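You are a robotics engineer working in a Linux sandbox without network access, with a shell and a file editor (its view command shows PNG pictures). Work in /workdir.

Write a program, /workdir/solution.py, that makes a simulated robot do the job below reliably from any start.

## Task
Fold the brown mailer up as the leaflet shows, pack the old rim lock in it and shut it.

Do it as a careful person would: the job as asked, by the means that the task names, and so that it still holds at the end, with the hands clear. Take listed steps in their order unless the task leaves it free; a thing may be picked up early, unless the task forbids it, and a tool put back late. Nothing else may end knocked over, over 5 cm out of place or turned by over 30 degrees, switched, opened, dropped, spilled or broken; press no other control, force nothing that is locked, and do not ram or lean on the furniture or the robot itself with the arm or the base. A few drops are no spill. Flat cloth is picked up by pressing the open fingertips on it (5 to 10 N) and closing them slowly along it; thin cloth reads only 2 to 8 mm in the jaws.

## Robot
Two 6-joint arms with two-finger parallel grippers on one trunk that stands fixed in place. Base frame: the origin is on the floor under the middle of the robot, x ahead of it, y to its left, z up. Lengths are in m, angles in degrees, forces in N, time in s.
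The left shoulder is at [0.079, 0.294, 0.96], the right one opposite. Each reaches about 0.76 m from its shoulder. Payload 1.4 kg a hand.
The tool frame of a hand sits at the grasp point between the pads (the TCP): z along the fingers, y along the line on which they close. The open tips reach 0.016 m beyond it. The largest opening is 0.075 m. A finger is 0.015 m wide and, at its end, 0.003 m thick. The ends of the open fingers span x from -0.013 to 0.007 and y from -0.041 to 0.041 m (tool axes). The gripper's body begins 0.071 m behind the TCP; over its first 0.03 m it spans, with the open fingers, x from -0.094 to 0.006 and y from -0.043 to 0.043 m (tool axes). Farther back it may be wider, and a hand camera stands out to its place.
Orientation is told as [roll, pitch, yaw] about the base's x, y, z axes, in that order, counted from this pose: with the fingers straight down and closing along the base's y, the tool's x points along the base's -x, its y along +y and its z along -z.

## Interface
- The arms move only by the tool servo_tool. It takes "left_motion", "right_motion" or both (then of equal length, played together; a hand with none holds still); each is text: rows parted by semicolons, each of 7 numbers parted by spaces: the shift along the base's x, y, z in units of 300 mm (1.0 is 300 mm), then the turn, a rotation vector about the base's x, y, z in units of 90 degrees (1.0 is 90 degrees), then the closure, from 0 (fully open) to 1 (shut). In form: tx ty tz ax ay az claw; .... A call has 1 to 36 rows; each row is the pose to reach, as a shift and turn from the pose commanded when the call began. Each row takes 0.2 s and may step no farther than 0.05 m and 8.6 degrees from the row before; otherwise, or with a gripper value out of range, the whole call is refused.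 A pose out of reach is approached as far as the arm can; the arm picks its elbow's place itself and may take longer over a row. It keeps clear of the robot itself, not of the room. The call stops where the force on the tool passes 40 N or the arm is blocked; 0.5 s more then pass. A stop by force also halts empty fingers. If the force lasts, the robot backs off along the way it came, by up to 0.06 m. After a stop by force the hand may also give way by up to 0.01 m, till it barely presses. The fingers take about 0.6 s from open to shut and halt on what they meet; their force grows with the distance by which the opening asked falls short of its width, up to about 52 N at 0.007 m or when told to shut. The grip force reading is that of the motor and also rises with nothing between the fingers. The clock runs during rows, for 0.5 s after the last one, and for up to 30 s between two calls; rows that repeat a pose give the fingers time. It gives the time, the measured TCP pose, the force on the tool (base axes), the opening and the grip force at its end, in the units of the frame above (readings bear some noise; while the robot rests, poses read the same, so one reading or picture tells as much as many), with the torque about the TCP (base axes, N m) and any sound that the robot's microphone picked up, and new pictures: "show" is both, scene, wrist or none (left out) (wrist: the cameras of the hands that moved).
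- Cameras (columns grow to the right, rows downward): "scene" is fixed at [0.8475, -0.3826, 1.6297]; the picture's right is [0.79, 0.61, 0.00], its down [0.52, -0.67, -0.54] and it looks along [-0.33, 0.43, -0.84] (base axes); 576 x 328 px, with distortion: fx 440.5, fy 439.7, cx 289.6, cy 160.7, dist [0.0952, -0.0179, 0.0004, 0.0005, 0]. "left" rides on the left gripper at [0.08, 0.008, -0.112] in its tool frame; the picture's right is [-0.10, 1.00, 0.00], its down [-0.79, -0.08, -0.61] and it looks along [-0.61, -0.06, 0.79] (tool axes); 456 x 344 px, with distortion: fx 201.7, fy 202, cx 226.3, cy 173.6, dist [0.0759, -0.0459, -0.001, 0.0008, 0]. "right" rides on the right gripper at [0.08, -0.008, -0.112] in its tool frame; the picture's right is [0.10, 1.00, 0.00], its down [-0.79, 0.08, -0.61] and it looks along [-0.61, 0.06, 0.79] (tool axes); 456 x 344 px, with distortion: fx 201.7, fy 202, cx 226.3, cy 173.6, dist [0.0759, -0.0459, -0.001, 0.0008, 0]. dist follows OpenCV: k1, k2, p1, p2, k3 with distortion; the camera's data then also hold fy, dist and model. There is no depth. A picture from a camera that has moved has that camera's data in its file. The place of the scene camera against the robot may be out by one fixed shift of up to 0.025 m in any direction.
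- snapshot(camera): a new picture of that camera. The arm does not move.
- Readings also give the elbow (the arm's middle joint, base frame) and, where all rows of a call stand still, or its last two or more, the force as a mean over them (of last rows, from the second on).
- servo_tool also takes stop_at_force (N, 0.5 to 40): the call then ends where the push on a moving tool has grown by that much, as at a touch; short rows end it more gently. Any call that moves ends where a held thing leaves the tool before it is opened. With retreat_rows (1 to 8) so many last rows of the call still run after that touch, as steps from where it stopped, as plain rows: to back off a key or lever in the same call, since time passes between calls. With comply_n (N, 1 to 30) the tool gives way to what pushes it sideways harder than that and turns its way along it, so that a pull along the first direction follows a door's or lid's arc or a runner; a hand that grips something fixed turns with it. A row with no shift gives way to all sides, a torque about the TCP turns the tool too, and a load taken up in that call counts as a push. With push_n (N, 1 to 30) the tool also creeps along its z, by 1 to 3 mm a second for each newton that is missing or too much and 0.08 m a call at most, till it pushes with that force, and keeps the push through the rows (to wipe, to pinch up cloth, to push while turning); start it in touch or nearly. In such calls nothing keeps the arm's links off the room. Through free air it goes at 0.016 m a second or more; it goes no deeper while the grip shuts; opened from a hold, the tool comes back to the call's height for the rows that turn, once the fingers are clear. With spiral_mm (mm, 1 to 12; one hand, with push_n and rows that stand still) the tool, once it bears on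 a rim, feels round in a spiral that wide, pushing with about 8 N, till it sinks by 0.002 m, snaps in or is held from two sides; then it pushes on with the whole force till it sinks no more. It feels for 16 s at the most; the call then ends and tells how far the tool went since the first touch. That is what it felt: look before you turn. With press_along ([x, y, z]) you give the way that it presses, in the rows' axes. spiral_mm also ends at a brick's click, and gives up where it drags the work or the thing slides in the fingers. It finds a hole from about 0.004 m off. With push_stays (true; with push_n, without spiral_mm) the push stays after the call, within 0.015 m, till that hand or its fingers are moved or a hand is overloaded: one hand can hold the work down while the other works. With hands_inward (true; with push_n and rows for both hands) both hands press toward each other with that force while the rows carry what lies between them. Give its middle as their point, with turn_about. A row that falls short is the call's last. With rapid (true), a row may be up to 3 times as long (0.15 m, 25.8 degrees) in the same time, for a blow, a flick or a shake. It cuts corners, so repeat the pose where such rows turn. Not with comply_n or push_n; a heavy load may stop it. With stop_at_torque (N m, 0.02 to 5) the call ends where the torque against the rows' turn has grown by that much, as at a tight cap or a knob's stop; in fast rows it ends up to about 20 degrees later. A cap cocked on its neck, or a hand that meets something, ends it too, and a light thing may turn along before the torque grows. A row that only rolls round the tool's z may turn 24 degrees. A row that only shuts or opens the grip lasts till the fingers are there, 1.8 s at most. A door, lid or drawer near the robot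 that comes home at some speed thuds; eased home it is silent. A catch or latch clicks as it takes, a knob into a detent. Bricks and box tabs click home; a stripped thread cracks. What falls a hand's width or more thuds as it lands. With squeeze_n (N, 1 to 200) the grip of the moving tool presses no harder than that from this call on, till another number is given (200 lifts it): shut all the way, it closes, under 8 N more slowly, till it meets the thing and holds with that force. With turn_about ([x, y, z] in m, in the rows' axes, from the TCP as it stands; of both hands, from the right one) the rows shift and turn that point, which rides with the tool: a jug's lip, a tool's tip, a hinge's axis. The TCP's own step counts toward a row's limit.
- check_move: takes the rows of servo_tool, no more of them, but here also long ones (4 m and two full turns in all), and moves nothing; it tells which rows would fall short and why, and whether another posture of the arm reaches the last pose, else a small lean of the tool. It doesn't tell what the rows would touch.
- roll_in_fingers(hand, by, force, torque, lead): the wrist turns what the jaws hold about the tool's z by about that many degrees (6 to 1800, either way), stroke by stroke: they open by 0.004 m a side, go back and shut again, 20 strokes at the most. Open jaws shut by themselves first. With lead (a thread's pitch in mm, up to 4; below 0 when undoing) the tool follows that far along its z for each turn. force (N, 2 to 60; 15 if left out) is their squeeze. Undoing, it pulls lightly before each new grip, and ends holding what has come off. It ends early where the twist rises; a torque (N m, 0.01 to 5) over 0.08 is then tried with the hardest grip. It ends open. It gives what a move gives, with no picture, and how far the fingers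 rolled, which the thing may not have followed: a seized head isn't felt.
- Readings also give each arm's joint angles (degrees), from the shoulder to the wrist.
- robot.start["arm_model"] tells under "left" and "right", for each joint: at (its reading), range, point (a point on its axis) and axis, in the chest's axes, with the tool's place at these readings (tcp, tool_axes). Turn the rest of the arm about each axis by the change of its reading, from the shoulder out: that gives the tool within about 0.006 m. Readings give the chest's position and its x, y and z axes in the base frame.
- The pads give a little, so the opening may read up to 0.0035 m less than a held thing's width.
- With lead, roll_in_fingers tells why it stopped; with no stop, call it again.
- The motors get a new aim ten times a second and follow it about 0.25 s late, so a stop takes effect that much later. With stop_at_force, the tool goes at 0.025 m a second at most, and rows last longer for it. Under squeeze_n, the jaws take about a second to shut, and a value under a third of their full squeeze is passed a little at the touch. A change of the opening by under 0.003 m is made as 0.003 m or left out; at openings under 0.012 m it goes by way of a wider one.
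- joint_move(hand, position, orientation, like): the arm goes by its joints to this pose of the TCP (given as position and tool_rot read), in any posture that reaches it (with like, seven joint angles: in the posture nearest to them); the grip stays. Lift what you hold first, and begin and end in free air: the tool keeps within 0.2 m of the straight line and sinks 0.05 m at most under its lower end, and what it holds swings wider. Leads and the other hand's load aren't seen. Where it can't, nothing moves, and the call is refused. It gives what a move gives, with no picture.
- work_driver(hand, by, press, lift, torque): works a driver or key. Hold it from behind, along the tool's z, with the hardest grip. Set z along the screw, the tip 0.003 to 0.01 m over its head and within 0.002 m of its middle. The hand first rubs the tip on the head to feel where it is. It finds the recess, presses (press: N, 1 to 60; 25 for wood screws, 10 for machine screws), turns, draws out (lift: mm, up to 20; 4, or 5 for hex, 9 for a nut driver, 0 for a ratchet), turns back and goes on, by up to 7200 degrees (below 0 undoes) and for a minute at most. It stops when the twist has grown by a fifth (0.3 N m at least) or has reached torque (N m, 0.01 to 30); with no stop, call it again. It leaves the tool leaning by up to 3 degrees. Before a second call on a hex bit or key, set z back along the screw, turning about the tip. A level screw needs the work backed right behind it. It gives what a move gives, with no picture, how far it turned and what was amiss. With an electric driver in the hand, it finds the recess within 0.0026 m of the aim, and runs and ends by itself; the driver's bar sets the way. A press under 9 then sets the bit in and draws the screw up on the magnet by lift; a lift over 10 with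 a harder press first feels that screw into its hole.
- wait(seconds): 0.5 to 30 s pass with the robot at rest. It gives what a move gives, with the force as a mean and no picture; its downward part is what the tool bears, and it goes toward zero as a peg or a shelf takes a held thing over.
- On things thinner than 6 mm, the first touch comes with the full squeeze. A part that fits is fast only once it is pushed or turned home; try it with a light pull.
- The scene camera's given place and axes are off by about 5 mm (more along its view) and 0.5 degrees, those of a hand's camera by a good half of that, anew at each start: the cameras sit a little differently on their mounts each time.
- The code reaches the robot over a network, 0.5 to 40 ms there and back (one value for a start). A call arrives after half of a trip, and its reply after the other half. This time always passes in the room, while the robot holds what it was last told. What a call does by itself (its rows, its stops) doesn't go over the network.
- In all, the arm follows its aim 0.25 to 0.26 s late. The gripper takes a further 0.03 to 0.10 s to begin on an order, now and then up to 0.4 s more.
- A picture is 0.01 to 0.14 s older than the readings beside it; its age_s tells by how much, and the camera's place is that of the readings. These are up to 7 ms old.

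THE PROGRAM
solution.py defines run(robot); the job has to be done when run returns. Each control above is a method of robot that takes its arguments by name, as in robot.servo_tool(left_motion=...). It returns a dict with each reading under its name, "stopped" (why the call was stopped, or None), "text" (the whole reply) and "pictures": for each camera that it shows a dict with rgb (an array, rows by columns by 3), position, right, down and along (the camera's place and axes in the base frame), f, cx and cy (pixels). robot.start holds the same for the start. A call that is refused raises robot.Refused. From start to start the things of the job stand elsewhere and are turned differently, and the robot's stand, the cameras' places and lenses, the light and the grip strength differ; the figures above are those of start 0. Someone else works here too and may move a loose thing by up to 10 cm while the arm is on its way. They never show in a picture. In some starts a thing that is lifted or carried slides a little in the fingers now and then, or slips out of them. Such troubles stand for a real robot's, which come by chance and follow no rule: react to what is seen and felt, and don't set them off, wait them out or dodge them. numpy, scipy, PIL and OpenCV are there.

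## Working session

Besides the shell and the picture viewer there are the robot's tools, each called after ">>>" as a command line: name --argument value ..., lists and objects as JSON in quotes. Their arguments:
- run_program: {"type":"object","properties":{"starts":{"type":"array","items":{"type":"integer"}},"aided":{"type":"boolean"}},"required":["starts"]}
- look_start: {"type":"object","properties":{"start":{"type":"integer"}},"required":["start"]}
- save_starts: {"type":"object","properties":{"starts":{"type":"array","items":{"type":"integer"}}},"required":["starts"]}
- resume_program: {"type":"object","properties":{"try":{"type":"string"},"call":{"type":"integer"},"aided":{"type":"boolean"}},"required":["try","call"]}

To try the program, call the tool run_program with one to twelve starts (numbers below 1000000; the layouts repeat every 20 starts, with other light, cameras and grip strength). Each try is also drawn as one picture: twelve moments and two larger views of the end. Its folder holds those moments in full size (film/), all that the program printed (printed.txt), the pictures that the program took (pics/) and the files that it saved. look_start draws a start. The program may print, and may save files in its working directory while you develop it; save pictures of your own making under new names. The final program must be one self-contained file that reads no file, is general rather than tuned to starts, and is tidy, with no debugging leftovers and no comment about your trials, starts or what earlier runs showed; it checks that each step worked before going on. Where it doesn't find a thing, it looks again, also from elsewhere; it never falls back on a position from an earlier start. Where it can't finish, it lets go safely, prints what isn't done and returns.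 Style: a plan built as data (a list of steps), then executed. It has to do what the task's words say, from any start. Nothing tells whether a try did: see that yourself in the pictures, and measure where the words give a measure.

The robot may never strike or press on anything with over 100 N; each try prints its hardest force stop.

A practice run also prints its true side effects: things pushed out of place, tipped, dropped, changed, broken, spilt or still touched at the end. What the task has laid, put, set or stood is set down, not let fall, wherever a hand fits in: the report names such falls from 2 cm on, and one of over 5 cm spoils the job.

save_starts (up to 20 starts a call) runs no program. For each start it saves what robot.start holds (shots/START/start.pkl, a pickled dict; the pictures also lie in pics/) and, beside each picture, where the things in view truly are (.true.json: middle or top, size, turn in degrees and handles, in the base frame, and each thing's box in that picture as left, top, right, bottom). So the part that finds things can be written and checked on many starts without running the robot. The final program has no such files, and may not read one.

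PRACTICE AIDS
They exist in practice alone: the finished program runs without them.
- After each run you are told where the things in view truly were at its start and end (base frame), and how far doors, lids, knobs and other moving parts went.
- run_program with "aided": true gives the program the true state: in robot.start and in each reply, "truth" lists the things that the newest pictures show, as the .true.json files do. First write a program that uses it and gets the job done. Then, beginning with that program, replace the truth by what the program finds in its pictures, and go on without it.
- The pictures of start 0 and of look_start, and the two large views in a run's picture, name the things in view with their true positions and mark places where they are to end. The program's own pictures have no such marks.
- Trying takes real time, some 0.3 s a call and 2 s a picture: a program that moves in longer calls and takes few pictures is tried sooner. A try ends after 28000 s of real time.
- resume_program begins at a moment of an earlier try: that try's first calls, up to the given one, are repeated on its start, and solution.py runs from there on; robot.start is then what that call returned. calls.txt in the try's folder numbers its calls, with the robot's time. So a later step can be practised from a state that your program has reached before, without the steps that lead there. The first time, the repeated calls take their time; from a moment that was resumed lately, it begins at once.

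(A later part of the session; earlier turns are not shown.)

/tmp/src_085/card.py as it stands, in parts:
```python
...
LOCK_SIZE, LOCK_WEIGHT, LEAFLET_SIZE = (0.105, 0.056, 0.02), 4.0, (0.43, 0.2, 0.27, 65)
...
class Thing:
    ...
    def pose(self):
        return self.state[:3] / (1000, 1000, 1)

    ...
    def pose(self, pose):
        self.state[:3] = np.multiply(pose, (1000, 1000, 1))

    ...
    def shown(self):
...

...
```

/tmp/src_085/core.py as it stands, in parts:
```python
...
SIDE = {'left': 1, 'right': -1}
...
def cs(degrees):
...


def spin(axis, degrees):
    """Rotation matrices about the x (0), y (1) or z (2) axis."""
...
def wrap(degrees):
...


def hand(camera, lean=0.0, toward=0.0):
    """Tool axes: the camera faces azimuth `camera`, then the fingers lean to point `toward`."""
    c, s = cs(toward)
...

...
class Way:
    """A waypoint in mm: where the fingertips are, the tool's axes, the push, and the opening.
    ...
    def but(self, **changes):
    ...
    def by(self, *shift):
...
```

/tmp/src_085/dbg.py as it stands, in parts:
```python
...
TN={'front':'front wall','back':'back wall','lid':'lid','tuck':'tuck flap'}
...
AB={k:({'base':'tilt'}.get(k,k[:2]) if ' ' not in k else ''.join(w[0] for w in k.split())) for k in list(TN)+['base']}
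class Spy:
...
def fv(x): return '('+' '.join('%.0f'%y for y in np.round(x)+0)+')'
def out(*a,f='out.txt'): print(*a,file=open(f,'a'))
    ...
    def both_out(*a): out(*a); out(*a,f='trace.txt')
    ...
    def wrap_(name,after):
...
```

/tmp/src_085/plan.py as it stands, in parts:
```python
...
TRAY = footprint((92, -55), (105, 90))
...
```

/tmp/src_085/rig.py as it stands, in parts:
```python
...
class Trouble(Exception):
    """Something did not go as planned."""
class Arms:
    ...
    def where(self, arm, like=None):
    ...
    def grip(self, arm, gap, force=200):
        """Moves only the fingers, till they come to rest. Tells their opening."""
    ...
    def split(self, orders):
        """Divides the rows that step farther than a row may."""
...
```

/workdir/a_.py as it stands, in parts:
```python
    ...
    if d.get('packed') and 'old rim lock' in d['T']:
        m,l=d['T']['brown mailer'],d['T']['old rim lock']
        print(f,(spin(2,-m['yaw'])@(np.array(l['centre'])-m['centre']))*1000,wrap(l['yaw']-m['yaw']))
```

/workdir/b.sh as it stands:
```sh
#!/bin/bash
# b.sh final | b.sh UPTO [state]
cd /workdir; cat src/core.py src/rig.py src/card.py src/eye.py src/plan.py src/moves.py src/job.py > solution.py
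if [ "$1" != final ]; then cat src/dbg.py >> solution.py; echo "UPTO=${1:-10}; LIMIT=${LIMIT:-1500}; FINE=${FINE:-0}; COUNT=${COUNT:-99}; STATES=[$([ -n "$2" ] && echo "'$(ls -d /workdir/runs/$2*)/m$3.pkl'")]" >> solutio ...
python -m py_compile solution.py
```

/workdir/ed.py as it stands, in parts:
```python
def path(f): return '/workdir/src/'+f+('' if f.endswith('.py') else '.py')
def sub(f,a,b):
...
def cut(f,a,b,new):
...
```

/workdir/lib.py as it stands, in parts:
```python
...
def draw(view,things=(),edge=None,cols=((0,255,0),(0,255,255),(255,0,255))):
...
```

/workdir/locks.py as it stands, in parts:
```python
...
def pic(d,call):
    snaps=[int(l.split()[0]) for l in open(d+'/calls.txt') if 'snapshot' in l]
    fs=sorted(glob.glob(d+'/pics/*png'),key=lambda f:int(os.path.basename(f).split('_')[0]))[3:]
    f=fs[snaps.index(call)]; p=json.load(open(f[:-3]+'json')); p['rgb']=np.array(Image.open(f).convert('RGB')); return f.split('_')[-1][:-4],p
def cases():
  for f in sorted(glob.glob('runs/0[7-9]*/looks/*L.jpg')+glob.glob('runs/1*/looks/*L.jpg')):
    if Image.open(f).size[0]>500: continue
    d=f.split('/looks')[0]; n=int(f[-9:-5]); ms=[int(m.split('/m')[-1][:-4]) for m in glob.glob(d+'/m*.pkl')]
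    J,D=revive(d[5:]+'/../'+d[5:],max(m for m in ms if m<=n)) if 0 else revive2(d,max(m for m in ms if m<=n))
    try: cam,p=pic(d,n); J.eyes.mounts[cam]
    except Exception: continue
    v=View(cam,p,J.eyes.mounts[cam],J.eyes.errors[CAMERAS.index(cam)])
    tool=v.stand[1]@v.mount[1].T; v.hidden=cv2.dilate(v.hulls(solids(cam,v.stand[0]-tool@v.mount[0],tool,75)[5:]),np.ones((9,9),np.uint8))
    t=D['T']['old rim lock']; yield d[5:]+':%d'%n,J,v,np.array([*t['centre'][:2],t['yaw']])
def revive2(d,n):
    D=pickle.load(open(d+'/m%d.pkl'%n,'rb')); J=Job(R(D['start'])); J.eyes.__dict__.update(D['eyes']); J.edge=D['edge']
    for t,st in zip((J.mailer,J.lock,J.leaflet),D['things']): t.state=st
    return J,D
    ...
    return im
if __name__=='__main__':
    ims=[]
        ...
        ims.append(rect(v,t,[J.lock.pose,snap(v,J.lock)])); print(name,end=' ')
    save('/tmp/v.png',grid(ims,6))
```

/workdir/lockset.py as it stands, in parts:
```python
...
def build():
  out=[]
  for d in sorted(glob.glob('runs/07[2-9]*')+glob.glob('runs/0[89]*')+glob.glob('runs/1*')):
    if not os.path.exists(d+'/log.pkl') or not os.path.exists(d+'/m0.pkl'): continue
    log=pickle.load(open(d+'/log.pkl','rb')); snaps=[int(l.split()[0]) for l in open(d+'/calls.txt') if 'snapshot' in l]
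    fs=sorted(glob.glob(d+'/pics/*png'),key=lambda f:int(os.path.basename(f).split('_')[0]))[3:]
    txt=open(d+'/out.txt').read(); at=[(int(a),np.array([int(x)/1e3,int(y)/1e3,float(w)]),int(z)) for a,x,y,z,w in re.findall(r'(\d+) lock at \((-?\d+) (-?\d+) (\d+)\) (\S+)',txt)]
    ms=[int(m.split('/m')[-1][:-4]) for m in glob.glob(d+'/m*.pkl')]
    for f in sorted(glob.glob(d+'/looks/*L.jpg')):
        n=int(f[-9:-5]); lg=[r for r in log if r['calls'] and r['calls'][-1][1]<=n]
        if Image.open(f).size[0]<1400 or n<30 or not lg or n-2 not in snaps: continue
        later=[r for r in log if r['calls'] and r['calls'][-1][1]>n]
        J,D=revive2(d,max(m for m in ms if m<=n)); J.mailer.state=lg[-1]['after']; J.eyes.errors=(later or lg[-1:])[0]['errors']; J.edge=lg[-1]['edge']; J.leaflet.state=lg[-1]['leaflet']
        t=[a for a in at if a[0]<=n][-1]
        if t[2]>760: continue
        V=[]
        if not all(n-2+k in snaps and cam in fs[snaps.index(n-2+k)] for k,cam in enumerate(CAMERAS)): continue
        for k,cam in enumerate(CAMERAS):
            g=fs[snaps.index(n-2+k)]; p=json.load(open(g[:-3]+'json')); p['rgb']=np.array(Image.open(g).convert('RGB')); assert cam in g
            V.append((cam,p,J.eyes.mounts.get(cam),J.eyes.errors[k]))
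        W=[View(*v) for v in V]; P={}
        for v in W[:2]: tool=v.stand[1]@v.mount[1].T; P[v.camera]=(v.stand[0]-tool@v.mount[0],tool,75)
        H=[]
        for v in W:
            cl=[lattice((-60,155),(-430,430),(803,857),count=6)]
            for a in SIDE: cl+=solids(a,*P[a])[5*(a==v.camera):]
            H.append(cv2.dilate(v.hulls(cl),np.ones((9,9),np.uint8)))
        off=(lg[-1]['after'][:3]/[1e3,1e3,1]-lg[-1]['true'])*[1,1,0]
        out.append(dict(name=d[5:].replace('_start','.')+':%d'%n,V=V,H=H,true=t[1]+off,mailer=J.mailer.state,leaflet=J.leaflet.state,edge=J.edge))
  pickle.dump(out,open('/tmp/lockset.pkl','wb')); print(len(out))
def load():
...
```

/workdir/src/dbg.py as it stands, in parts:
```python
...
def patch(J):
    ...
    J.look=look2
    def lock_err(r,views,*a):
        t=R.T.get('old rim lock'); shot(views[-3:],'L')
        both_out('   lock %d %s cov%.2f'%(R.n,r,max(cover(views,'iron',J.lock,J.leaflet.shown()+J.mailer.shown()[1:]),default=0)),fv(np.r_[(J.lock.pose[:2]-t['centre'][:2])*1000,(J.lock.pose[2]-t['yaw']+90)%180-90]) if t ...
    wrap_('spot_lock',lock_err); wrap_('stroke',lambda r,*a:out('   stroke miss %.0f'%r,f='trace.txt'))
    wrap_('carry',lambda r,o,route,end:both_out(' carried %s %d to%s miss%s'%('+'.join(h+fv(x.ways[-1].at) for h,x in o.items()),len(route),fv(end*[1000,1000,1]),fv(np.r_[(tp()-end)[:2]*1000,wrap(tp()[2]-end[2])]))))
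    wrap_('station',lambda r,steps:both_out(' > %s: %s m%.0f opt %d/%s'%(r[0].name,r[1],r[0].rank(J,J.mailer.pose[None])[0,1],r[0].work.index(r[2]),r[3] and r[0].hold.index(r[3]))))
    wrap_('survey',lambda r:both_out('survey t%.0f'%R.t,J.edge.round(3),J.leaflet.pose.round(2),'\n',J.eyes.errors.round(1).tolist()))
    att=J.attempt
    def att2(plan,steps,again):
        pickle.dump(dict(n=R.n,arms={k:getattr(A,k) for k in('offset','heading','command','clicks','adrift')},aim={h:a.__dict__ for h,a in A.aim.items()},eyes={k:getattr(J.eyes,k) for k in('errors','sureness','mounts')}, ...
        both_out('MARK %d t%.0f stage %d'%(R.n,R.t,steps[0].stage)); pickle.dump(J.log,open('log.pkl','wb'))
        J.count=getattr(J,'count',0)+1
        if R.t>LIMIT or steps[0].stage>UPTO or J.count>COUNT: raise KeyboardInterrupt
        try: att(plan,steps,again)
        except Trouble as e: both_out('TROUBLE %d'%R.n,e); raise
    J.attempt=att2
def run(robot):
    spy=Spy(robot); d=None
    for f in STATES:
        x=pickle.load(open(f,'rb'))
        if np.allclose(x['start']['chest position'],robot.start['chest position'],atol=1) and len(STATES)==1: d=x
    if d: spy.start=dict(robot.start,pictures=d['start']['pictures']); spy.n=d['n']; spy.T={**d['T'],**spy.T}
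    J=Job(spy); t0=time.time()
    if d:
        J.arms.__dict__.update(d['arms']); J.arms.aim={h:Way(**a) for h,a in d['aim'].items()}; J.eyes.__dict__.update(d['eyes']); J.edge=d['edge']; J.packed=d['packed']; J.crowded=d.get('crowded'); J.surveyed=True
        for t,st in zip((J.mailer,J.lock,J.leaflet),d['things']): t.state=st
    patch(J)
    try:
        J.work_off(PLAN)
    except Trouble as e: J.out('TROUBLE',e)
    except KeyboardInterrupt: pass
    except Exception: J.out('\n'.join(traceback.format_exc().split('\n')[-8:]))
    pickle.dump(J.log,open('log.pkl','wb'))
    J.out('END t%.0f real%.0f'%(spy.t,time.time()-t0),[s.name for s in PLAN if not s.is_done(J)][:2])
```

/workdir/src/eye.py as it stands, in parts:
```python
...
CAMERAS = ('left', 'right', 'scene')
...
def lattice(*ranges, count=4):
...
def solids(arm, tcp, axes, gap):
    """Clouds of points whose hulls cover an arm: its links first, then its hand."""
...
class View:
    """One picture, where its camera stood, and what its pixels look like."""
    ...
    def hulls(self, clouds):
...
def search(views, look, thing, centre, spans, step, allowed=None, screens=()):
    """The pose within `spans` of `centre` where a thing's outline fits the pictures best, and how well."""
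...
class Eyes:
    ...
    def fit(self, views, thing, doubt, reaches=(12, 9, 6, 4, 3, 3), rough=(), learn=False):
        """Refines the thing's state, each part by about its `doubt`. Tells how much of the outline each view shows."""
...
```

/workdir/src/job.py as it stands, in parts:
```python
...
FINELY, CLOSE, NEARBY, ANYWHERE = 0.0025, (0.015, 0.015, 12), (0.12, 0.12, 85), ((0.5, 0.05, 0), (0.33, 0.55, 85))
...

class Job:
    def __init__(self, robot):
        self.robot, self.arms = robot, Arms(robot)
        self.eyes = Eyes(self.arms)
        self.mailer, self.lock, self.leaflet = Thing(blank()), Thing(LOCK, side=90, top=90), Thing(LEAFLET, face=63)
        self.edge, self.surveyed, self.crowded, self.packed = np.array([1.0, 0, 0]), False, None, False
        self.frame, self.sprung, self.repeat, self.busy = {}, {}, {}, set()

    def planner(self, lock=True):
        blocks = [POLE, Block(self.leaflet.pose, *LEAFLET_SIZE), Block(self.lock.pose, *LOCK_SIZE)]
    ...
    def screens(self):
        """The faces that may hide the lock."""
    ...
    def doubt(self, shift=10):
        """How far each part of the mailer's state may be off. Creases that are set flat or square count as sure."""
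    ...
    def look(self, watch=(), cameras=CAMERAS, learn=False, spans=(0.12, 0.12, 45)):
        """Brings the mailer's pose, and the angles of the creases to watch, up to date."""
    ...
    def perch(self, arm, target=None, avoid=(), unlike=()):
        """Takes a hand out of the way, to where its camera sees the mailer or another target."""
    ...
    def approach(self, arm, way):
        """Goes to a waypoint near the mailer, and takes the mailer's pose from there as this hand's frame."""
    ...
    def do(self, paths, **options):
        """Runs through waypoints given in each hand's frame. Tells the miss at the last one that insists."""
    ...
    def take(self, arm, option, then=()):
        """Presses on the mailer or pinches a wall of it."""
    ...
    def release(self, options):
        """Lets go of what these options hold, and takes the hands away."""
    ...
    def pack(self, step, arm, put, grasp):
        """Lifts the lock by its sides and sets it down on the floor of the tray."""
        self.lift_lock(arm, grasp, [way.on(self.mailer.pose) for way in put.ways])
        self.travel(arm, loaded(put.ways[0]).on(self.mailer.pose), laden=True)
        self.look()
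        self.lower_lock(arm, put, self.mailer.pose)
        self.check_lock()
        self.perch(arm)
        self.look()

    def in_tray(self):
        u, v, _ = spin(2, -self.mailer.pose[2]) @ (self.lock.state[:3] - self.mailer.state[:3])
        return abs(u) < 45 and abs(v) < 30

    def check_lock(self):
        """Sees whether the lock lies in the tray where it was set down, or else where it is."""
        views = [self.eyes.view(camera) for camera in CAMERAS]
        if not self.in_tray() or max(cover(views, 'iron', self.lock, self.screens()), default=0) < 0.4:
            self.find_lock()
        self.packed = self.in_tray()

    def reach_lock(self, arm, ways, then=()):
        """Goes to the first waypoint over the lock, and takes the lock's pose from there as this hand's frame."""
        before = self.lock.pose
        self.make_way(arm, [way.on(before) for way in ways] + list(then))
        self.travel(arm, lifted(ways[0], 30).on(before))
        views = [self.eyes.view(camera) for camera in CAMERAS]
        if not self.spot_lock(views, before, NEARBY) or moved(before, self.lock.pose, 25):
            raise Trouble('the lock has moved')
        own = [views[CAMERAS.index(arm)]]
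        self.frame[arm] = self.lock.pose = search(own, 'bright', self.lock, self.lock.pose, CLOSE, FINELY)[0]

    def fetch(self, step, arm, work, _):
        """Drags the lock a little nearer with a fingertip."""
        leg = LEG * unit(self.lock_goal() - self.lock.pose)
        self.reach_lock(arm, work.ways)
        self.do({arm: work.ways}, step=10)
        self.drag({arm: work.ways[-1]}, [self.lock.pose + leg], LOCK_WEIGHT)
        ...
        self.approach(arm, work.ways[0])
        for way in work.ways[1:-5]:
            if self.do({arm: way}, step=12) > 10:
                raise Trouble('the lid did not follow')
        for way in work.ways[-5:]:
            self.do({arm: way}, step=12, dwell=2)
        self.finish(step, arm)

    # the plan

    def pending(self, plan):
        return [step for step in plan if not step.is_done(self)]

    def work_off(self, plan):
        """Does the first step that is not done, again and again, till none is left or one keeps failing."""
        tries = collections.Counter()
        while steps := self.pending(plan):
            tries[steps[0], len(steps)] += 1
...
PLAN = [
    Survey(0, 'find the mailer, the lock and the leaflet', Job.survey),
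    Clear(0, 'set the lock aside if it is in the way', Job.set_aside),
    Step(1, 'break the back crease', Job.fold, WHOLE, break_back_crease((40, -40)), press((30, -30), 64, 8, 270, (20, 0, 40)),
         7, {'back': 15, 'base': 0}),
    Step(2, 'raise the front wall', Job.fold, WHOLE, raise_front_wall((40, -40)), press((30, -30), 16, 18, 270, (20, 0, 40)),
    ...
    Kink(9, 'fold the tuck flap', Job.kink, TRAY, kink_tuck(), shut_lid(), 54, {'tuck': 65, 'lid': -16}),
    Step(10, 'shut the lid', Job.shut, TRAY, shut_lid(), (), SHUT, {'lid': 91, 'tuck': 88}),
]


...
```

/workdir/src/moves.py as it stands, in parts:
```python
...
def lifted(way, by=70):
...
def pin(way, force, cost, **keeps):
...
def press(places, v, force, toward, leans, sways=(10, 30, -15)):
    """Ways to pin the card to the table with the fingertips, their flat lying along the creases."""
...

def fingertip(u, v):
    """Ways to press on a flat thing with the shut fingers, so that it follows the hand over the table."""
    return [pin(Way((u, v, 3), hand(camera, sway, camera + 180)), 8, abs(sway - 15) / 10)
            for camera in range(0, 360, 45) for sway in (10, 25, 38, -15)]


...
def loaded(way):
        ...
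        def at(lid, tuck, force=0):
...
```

```bash
cd /workdir; cat > trayset.py <<'E'
from lib import *
import glob,json,os
from PIL import Image
from locks import revive2
def views_at(d,J,n):
    snaps=[int(l.split()[0]) for l in open(d+'/calls.txt') if 'snapshot' in l]
    fs=sorted(glob.glob(d+'/pics/*png'),key=lambda f:int(os.path.basename(f).split('_')[0]))[3:]
    W=[]
    for k,cam in enumerate(CAMERAS):
        g=fs[snaps.index(n-2+k)]; p=json.load(open(g[:-3]+'json')); p['rgb']=np.array(Image.open(g).convert('RGB')); assert cam in g
        W.append(View(cam,p,J.eyes.mounts.get(cam),J.eyes.errors[k]))
    P={}
    for v in W[:2]: tool=v.stand[1]@v.mount[1].T; P[v.camera]=(v.stand[0]-tool@v.mount[0],tool,66)
    for v in W:
        cl=[lattice((-60,155),(-430,430),(803,857),count=6)]
        for a in SIDE: cl+=solids(a,*P[a])[5*(a==v.camera):]
        v.hidden=cv2.dilate(v.hulls(cl),np.ones((9,9),np.uint8))
    return W,snaps
def cases():
  for d in sorted(glob.glob('runs/07[2-9]*')+glob.glob('runs/0[89]*')+glob.glob('runs/1*')):
    if not os.path.exists(d+'/m0.pkl'): continue
    ms=sorted(int(m.split('/m')[-1][:-4]) for m in glob.glob(d+'/m*.pkl'))
    ms=[m for m in ms if pickle.load(open(d+'/m%d.pkl'%m,'rb')).get('packed')]
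    if not ms: continue
    J,D=revive2(d,ms[0]); m,l=D['T']['brown mailer'],D['T']['old rim lock']; y=wrap(l['yaw']-m['yaw'])
    true=(spin(2,-m['yaw'])@(np.array(l['centre'])-m['centre']))*1000; true[0]-=6*cs(y)[0]; true[2]=(y+90)%180-90
    yield d,J,ms[0],true
if __name__=='__main__':
  ims=[]
  for d,J,n,true in cases():
    s=d[5:]+' true %s'%true; st=J.mailer.state.copy()
    for k in (n-4,n):
        try: W,snaps=views_at(d,J,k)
        except Exception as e: s+=' ?'; continue
        J.mailer.state=st.copy(); J.eyes.fit(W,J.mailer,J.doubt())
        p,sc=search(W,'bright',J.lock,J.mailer.pose,(0.03,0.02,12),FINELY,None,J.mailer.shown()[1:]); J.lock.pose=p
        e=spin(2,-J.mailer.pose[2])@(J.lock.state[:3]-J.mailer.state[:3]); s+=' | err %s %.2f'%(e-true,sc)
        if k<n: ims.append(np.hstack([cv2.resize(draw(v,[J.mailer,J.lock]),(456,344)) for v in W]))
    print(s)
  cv2.imwrite('/tmp/v.png',np.vstack(ims[-3:])[...,::-1])
E
python trayset.py
```

```text
072_start2 true [ 3.1 -1.2  0. ] | err [ 0.7 -2.6  4. ] 0.32 | err [-0.4 -1.1  0. ] 0.18
072_start9 true [1.2 1.4 2. ] ? ?
073_start0 true [8.5 1.  2. ] | err [-3.7 -2.5  2.8] 0.30 | err [ 2.5  0.8 -0.4] 0.31
073_start9 true [3.8 2.3 2. ] | err [3.4 1.2 0.4] 0.36 | err [ 1.   2.8 -1.2] 0.37
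080_start23 true [ 7.  -0.2 -2. ] ? | err [ 1.5 -3.2  0.4] 0.28
080_start27 true [-0.7  0.5 -1. ] | err [13.4 -1.4 -2.2] 0.28 | err [-0.7 -1.1 -1.4] 0.31
081_start21 true [-1. -1. -3.] | err [2.  2.  0.6] 0.37 | err [ 2.   2.  -0.2] 0.29
081_start25 true [ 3.1  1.5 -3. ] | err [ 4.2 -5.8 16.6] 0.30 | err [1.6 2.3 2.2] 0.32
085_start24 true [ 6.9  1.7 -2. ] | err [  9.2 -12.6   7.6] 0.27 | err [-0.2  0.2  0.4] 0.27
085_start28 true [ 5.1 -1.1  0. ] | err [0.4 1.9 0.8] 0.39 | err [1.9 1.5 0. ] 0.38
085_start30 true [-6.   0.4 -1. ] | err [ 2.7 -4.5 -2.2] 0.27 | err [-0.9  8.3  1.8] 0.31
085_start31 true [8.2 0.2 1. ] | err [-2.9  1.8  1.4] 0.33 | err [-0.3  1.7 -1. ] 0.27
085_start33 true [-2.   0.7  0. ] | err [-0.5 -0.8  0. ] 0.40 | err [ 0.5 -0.7  0. ] 0.32
```

```bash
cd /workdir; for r in 080_start23 080_start27 081_start21 081_start25 085_start24 085_start28 085_start31 085_start33; do echo $r; grep -E "^  [0-9]+ t" runs/$r/trace.txt | tail -8 | head -5 | cut -c1-120 | sed 's/box([^)]*)//'; done
```

```text
080_start23
  715 t1086  |r(4 -43 50) e(2 -3 -3) w37 
  716 t1086  |r(4 -44 50) e(2 -2 -3) w37 
  717 t1088  |r(5 -17 73) e(-2 5 2) w49 tu=102
  718 t1090  |r(6 -19 61) e(-1 6 1) w55 li=82 tu=97
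  719 t1091  |r(7 -20 51) e(0 6 0) w55 li=91 tu=88
080_start27
  668 t1038  |r(0 -36 59) e(2 6 6) w37 
  669 t1038  |r(0 -38 59) e(2 4 6) w37 
  670 t1040  |r(-1 -9 68) e(1 5 -4) w48 li=78 tu=99
  671 t1042  |r(-1 -9 56) e(2 8 -5) w55 li=91 tu=89
  672 t1043  |r(0 -9 54) e(2 8 3) w55 
081_start21
  577 t891  |l(3 -44 49) e(1 -3 -2) w36 
  578 t891  |l(3 -44 49) e(1 -2 -2) w36 
  579 t894  |l(3 -15 70) e(2 1 -2) w48 tu=102
  580 t895  |l(3 -16 59) e(2 2 -2) w55 li=81 tu=97
  581 t896  |l(3 -18 48) e(2 2 -3) w55 li=92 tu=88 lw=89
081_start25
  552 t892  |r(2 -45 50) e(4 3 -3) w36 
  553 t893  |r(3 -46 50) e(4 3 -3) w36 
  554 t895  |r(3 -17 69) e(4 3 -3) w48 li=77 tu=100
  555 t897  |r(3 -18 57) e(4 6 -4) w55 li=87 tu=93
  556 t898  |r(3 -18 50) e(4 6 -1) w55 li=91 tu=88
085_start24
  653 t1003  |r(0 -40 52) e(1 -3 0) w36 li=72
  654 t1003  |r(-1 -39 51) e(1 -1 0) w36 
  655 t1006  |r(0 -10 67) e(2 1 -5) w49 li=79 tu=98
  656 t1007  |r(1 -10 58) e(3 5 -3) w55 li=87 tu=93
  657 t1009  |r(1 -10 53) e(3 5 2) w55 li=92 tu=88
085_start28
  635 t945  |l(8 -91 113) e(6 19 26) w75 
  636 t945  |l(5 -95 105) e(3 15 19) w75 
  638 t947  |l(5 -95 105) e(0 0 0) w75 
  639 t948  |l(5 -95 105) e(0 0 0) w75 
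  640 t948  |l(5 -95 106) e(0 23 -79) w75 
085_start31
  653 t1024  |r(3 -51 65) e(1 -3 -2) w36 
  654 t1025  |r(3 -52 52) e(1 -3 0) w36 li=70
  655 t1028  |r(3 -19 69) e(1 5 -3) w49 li=74 tu=100
  656 t1030  |r(3 -21 57) e(2 6 -3) w56 li=86 tu=94
  657 t1031  |r(4 -21 50) e(2 7 -1) w56 li=91 tu=88
085_start33
  1091 t1749  |l(11 -42 50) e(2 -2 -2) w37 
  1092 t1750  |l(11 -41 50) e(2 -1 -2) w37 
  1093 t1752  |l(11 -12 69) e(2 3 -3) w47 li=74 tu=101
  1094 t1753  |l(12 -12 59) e(2 5 -2) w55 li=82 tu=96
  1095 t1754  |l(13 -12 48) e(3 6 -3) w55 li=91 tu=88
```

```bash
cd /workdir; cat > a_.py <<'E'
from ed import *
sub('moves','''def fingertip(u, v):
    """Ways to press on a flat thing with the shut fingers, so that it follows the hand over the table."""
    return [pin(Way((u, v, 3), hand(camera, sway, camera + 180)), 8, abs(sway - 15) / 10)''','''def fingertip(u, v, z=3):
    """Ways to press on a level panel with the shut fingers."""
    return [pin(Way((u, v, z), hand(camera, sway, camera + 180)), 8, abs(sway - 15) / 10)''')
sub('job','''class Job:
''','''class Press(Step):
    """The step that makes sure by touch that the lid is down."""

    def is_done(self, job):
        return job.home


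class Job:
''')
sub('job','''        self.edge, self.surveyed, self.crowded, self.packed = np.array([1.0, 0, 0]), False, None, False
        self.frame, self.sprung, self.repeat, self.busy = {}, {}, {}, set()
''','''        self.surveyed, self.crowded, self.packed, self.home = False, None, False, False
        self.edge, self.frame, self.sprung, self.repeat, self.busy = np.array([1.0, 0, 0]), {}, {}, {}, set()
''')
cut('job','''        self.check_lock()
        self.perch(arm)
        self.look()
''','''    def check_lock(self):''','''        self.check_lock()
        self.perch(arm)
        views = self.look()
        if self.packed:
            self.lock.pose = search(views, 'bright', self.lock, self.mailer.pose, (0.035, 0.008, 8), FINELY, None,
                                    self.screens())[0]
            if abs(self.lock_place()[0]) > 9:
                self.shift_lock(arm, put, -self.lock_place()[0])

    def shift_lock(self, arm, put, shift):
        """Moves the lock along the tray, out from under where a wing comes down."""
        here, there = ([way.by(sign * shift / 2, 0, 0) for way in put.ways] for sign in (-1, 1))
        self.approach(arm, here[0])
        self.do({arm: here}, step=15)
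        if abs(self.arms.grip(arm, 0) - 1000 * LOCK_SIZE[1]) > 6:
            raise Trouble('the fingers missed the lock')
        self.do({arm: [lifted(way, 10) for way in (here[-1], there[-1])]}, step=8)
        self.do({arm: there[-1].but(gap=0)}, step=8)
        self.arms.grip(arm, there[-1].gap)
        self.do({arm: there[0]}, step=20)
        self.perch(arm)
        self.look()

    def lock_place(self):
        """Where the lock lies along and across the tray."""
        return (spin(2, -self.mailer.pose[2]) @ (self.lock.state[:3] - self.mailer.state[:3]))[:2]

    def in_tray(self):
        return (np.abs(self.lock_place()) < (45, 30)).all()

''')
sub('job',"self.do({arm: [lifted(way, 10) for way in (here[-1], there[-1])]}, step=8)","self.do({arm: [loaded(way).by(0, 0, 10) for way in (here[-1], there[-1])]}, step=8)")
sub('job','''    # the plan
''','''    def press(self, step, arm, work, _):
        """Presses on the lid, and feels whether it lies level with the walls."""
        self.take(arm, work)
        self.home = self.arms.where(arm).at[2] < work.ways[-1].at[2] + 8
        self.release({arm: work})

    # the plan
''')
sub('job','''SHUT, {'lid': 91, 'tuck': 88}),
''','''SHUT, {'lid': 91, 'tuck': 88}),
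    Press(11, 'press the lid home', Job.press, TRAY, fingertip(0, -28, 51), leaves={'lid': 91}),
''')
E
python a_.py; sed -n '/def pack/,/def check_lock/p' src/job.py; cat ed.py; cat o.sh; sed -i 's/UPTO=${1:-10}/UPTO=${1:-11}/' b.sh; FINE=0 LIMIT=2600 ./b.sh 11
```

```text
    def pack(self, step, arm, put, grasp):
        """Lifts the lock by its sides and sets it down on the floor of the tray."""
        self.lift_lock(arm, grasp, [way.on(self.mailer.pose) for way in put.ways])
        self.travel(arm, loaded(put.ways[0]).on(self.mailer.pose), laden=True)
        self.look()
        self.lower_lock(arm, put, self.mailer.pose)
        self.check_lock()
        self.perch(arm)
        views = self.look()
        if self.packed:
            self.lock.pose = search(views, 'bright', self.lock, self.mailer.pose, (0.035, 0.008, 8), FINELY, None,
                                    self.screens())[0]
            if abs(self.lock_place()[0]) > 9:
                self.shift_lock(arm, put, -self.lock_place()[0])

    def shift_lock(self, arm, put, shift):
        """Moves the lock along the tray, out from under where a wing comes down."""
        here, there = ([way.by(sign * shift / 2, 0, 0) for way in put.ways] for sign in (-1, 1))
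        self.approach(arm, here[0])
        self.do({arm: here}, step=15)
        if abs(self.arms.grip(arm, 0) - 1000 * LOCK_SIZE[1]) > 6:
            raise Trouble('the fingers missed the lock')
        self.do({arm: [loaded(way).by(0, 0, 10) for way in (here[-1], there[-1])]}, step=8)
        self.do({arm: there[-1].but(gap=0)}, step=8)
        self.arms.grip(arm, there[-1].gap)
        self.do({arm: there[0]}, step=20)
        self.perch(arm)
        self.look()

    def lock_place(self):
        """Where the lock lies along and across the tray."""
        return (spin(2, -self.mailer.pose[2]) @ (self.lock.state[:3] - self.mailer.state[:3]))[:2]

    def in_tray(self):
        return (np.abs(self.lock_place()) < (45, 30)).all()

    def check_lock(self):
def path(f): return '/workdir/src/'+f+('' if f.endswith('.py') else '.py')
def sub(f,a,b):
    s=open(path(f)).read(); assert s.count(a)==1,(f,s.count(a),a); open(path(f),'w').write(s.replace(a,b))
def cut(f,a,b,new):
    s=open(path(f)).read(); assert s.count(a)==1,(f,s.count(a),a); i=s.index(a); j=s.index(b,i+1) if b else len(s); open(path(f),'w').write(s[:i]+new+s[j:])
# short log of a run: o.sh NNN
for d in runs/$1*; do echo "== $d"; grep -v "^MARK\|^   lock .* True\|^ \[\[\|^survey\|^   look\|lock at" $d/out.txt | cut -c1-${2:-150} | sed 's/the commanded pose is now the measured one//; s/^ > //; s/^ carried/c/; s/ opt / /; s/^ *//; s/heard: //; s/fold the //; s/ in:/:/; s/roll the //; s/raise the //; s/ side wall over/ wall/; s/break the back //' | tr '\n' ';' | sed 's/;/; /g'; echo; done
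```

```bash
cd /workdir; cat > a_.py <<'E'
from ed import *
sub('dbg',"    att=J.attempt\n","""    def seat():
        m,l=R.T['brown mailer'],R.T['old rim lock']; return fv((spin(2,-m['yaw'])@(np.array(l['centre'])-m['centre']))*1000)+'%.0f'%wrap(l['yaw']-m['yaw'])
    wrap_('shift_lock',lambda r,arm,put,shift:both_out('  shifted by %.0f'%shift)); J.seat=seat
    att=J.attempt
""")
sub('dbg',"both_out('MARK %d t%.0f stage %d'%(R.n,R.t,steps[0].stage));","both_out('MARK %d t%.0f stage %d'%(R.n,R.t,steps[0].stage)); J.packed and steps[0].stage in(8,10) and both_out('  seat',seat());")
sub('dbg',"J.out('END t%.0f real%.0f'%(spy.t,time.time()-t0),[s.name for s in PLAN if not s.is_done(J)][:2])","J.out('END t%.0f real%.0f'%(spy.t,time.time()-t0),[s.name for s in PLAN if not s.is_done(J)][:2],' '.join('%s%.0f'%(AB[k],spy.T[n]['now']) for k,n in TN.items() if n in spy.T and 'now' in spy.T[n] and abs(spy.T[n]['now']-90)>6))")
E
python a_.py; FINE=0 LIMIT=2600 ./b.sh 11
```

```text
(no output)
```

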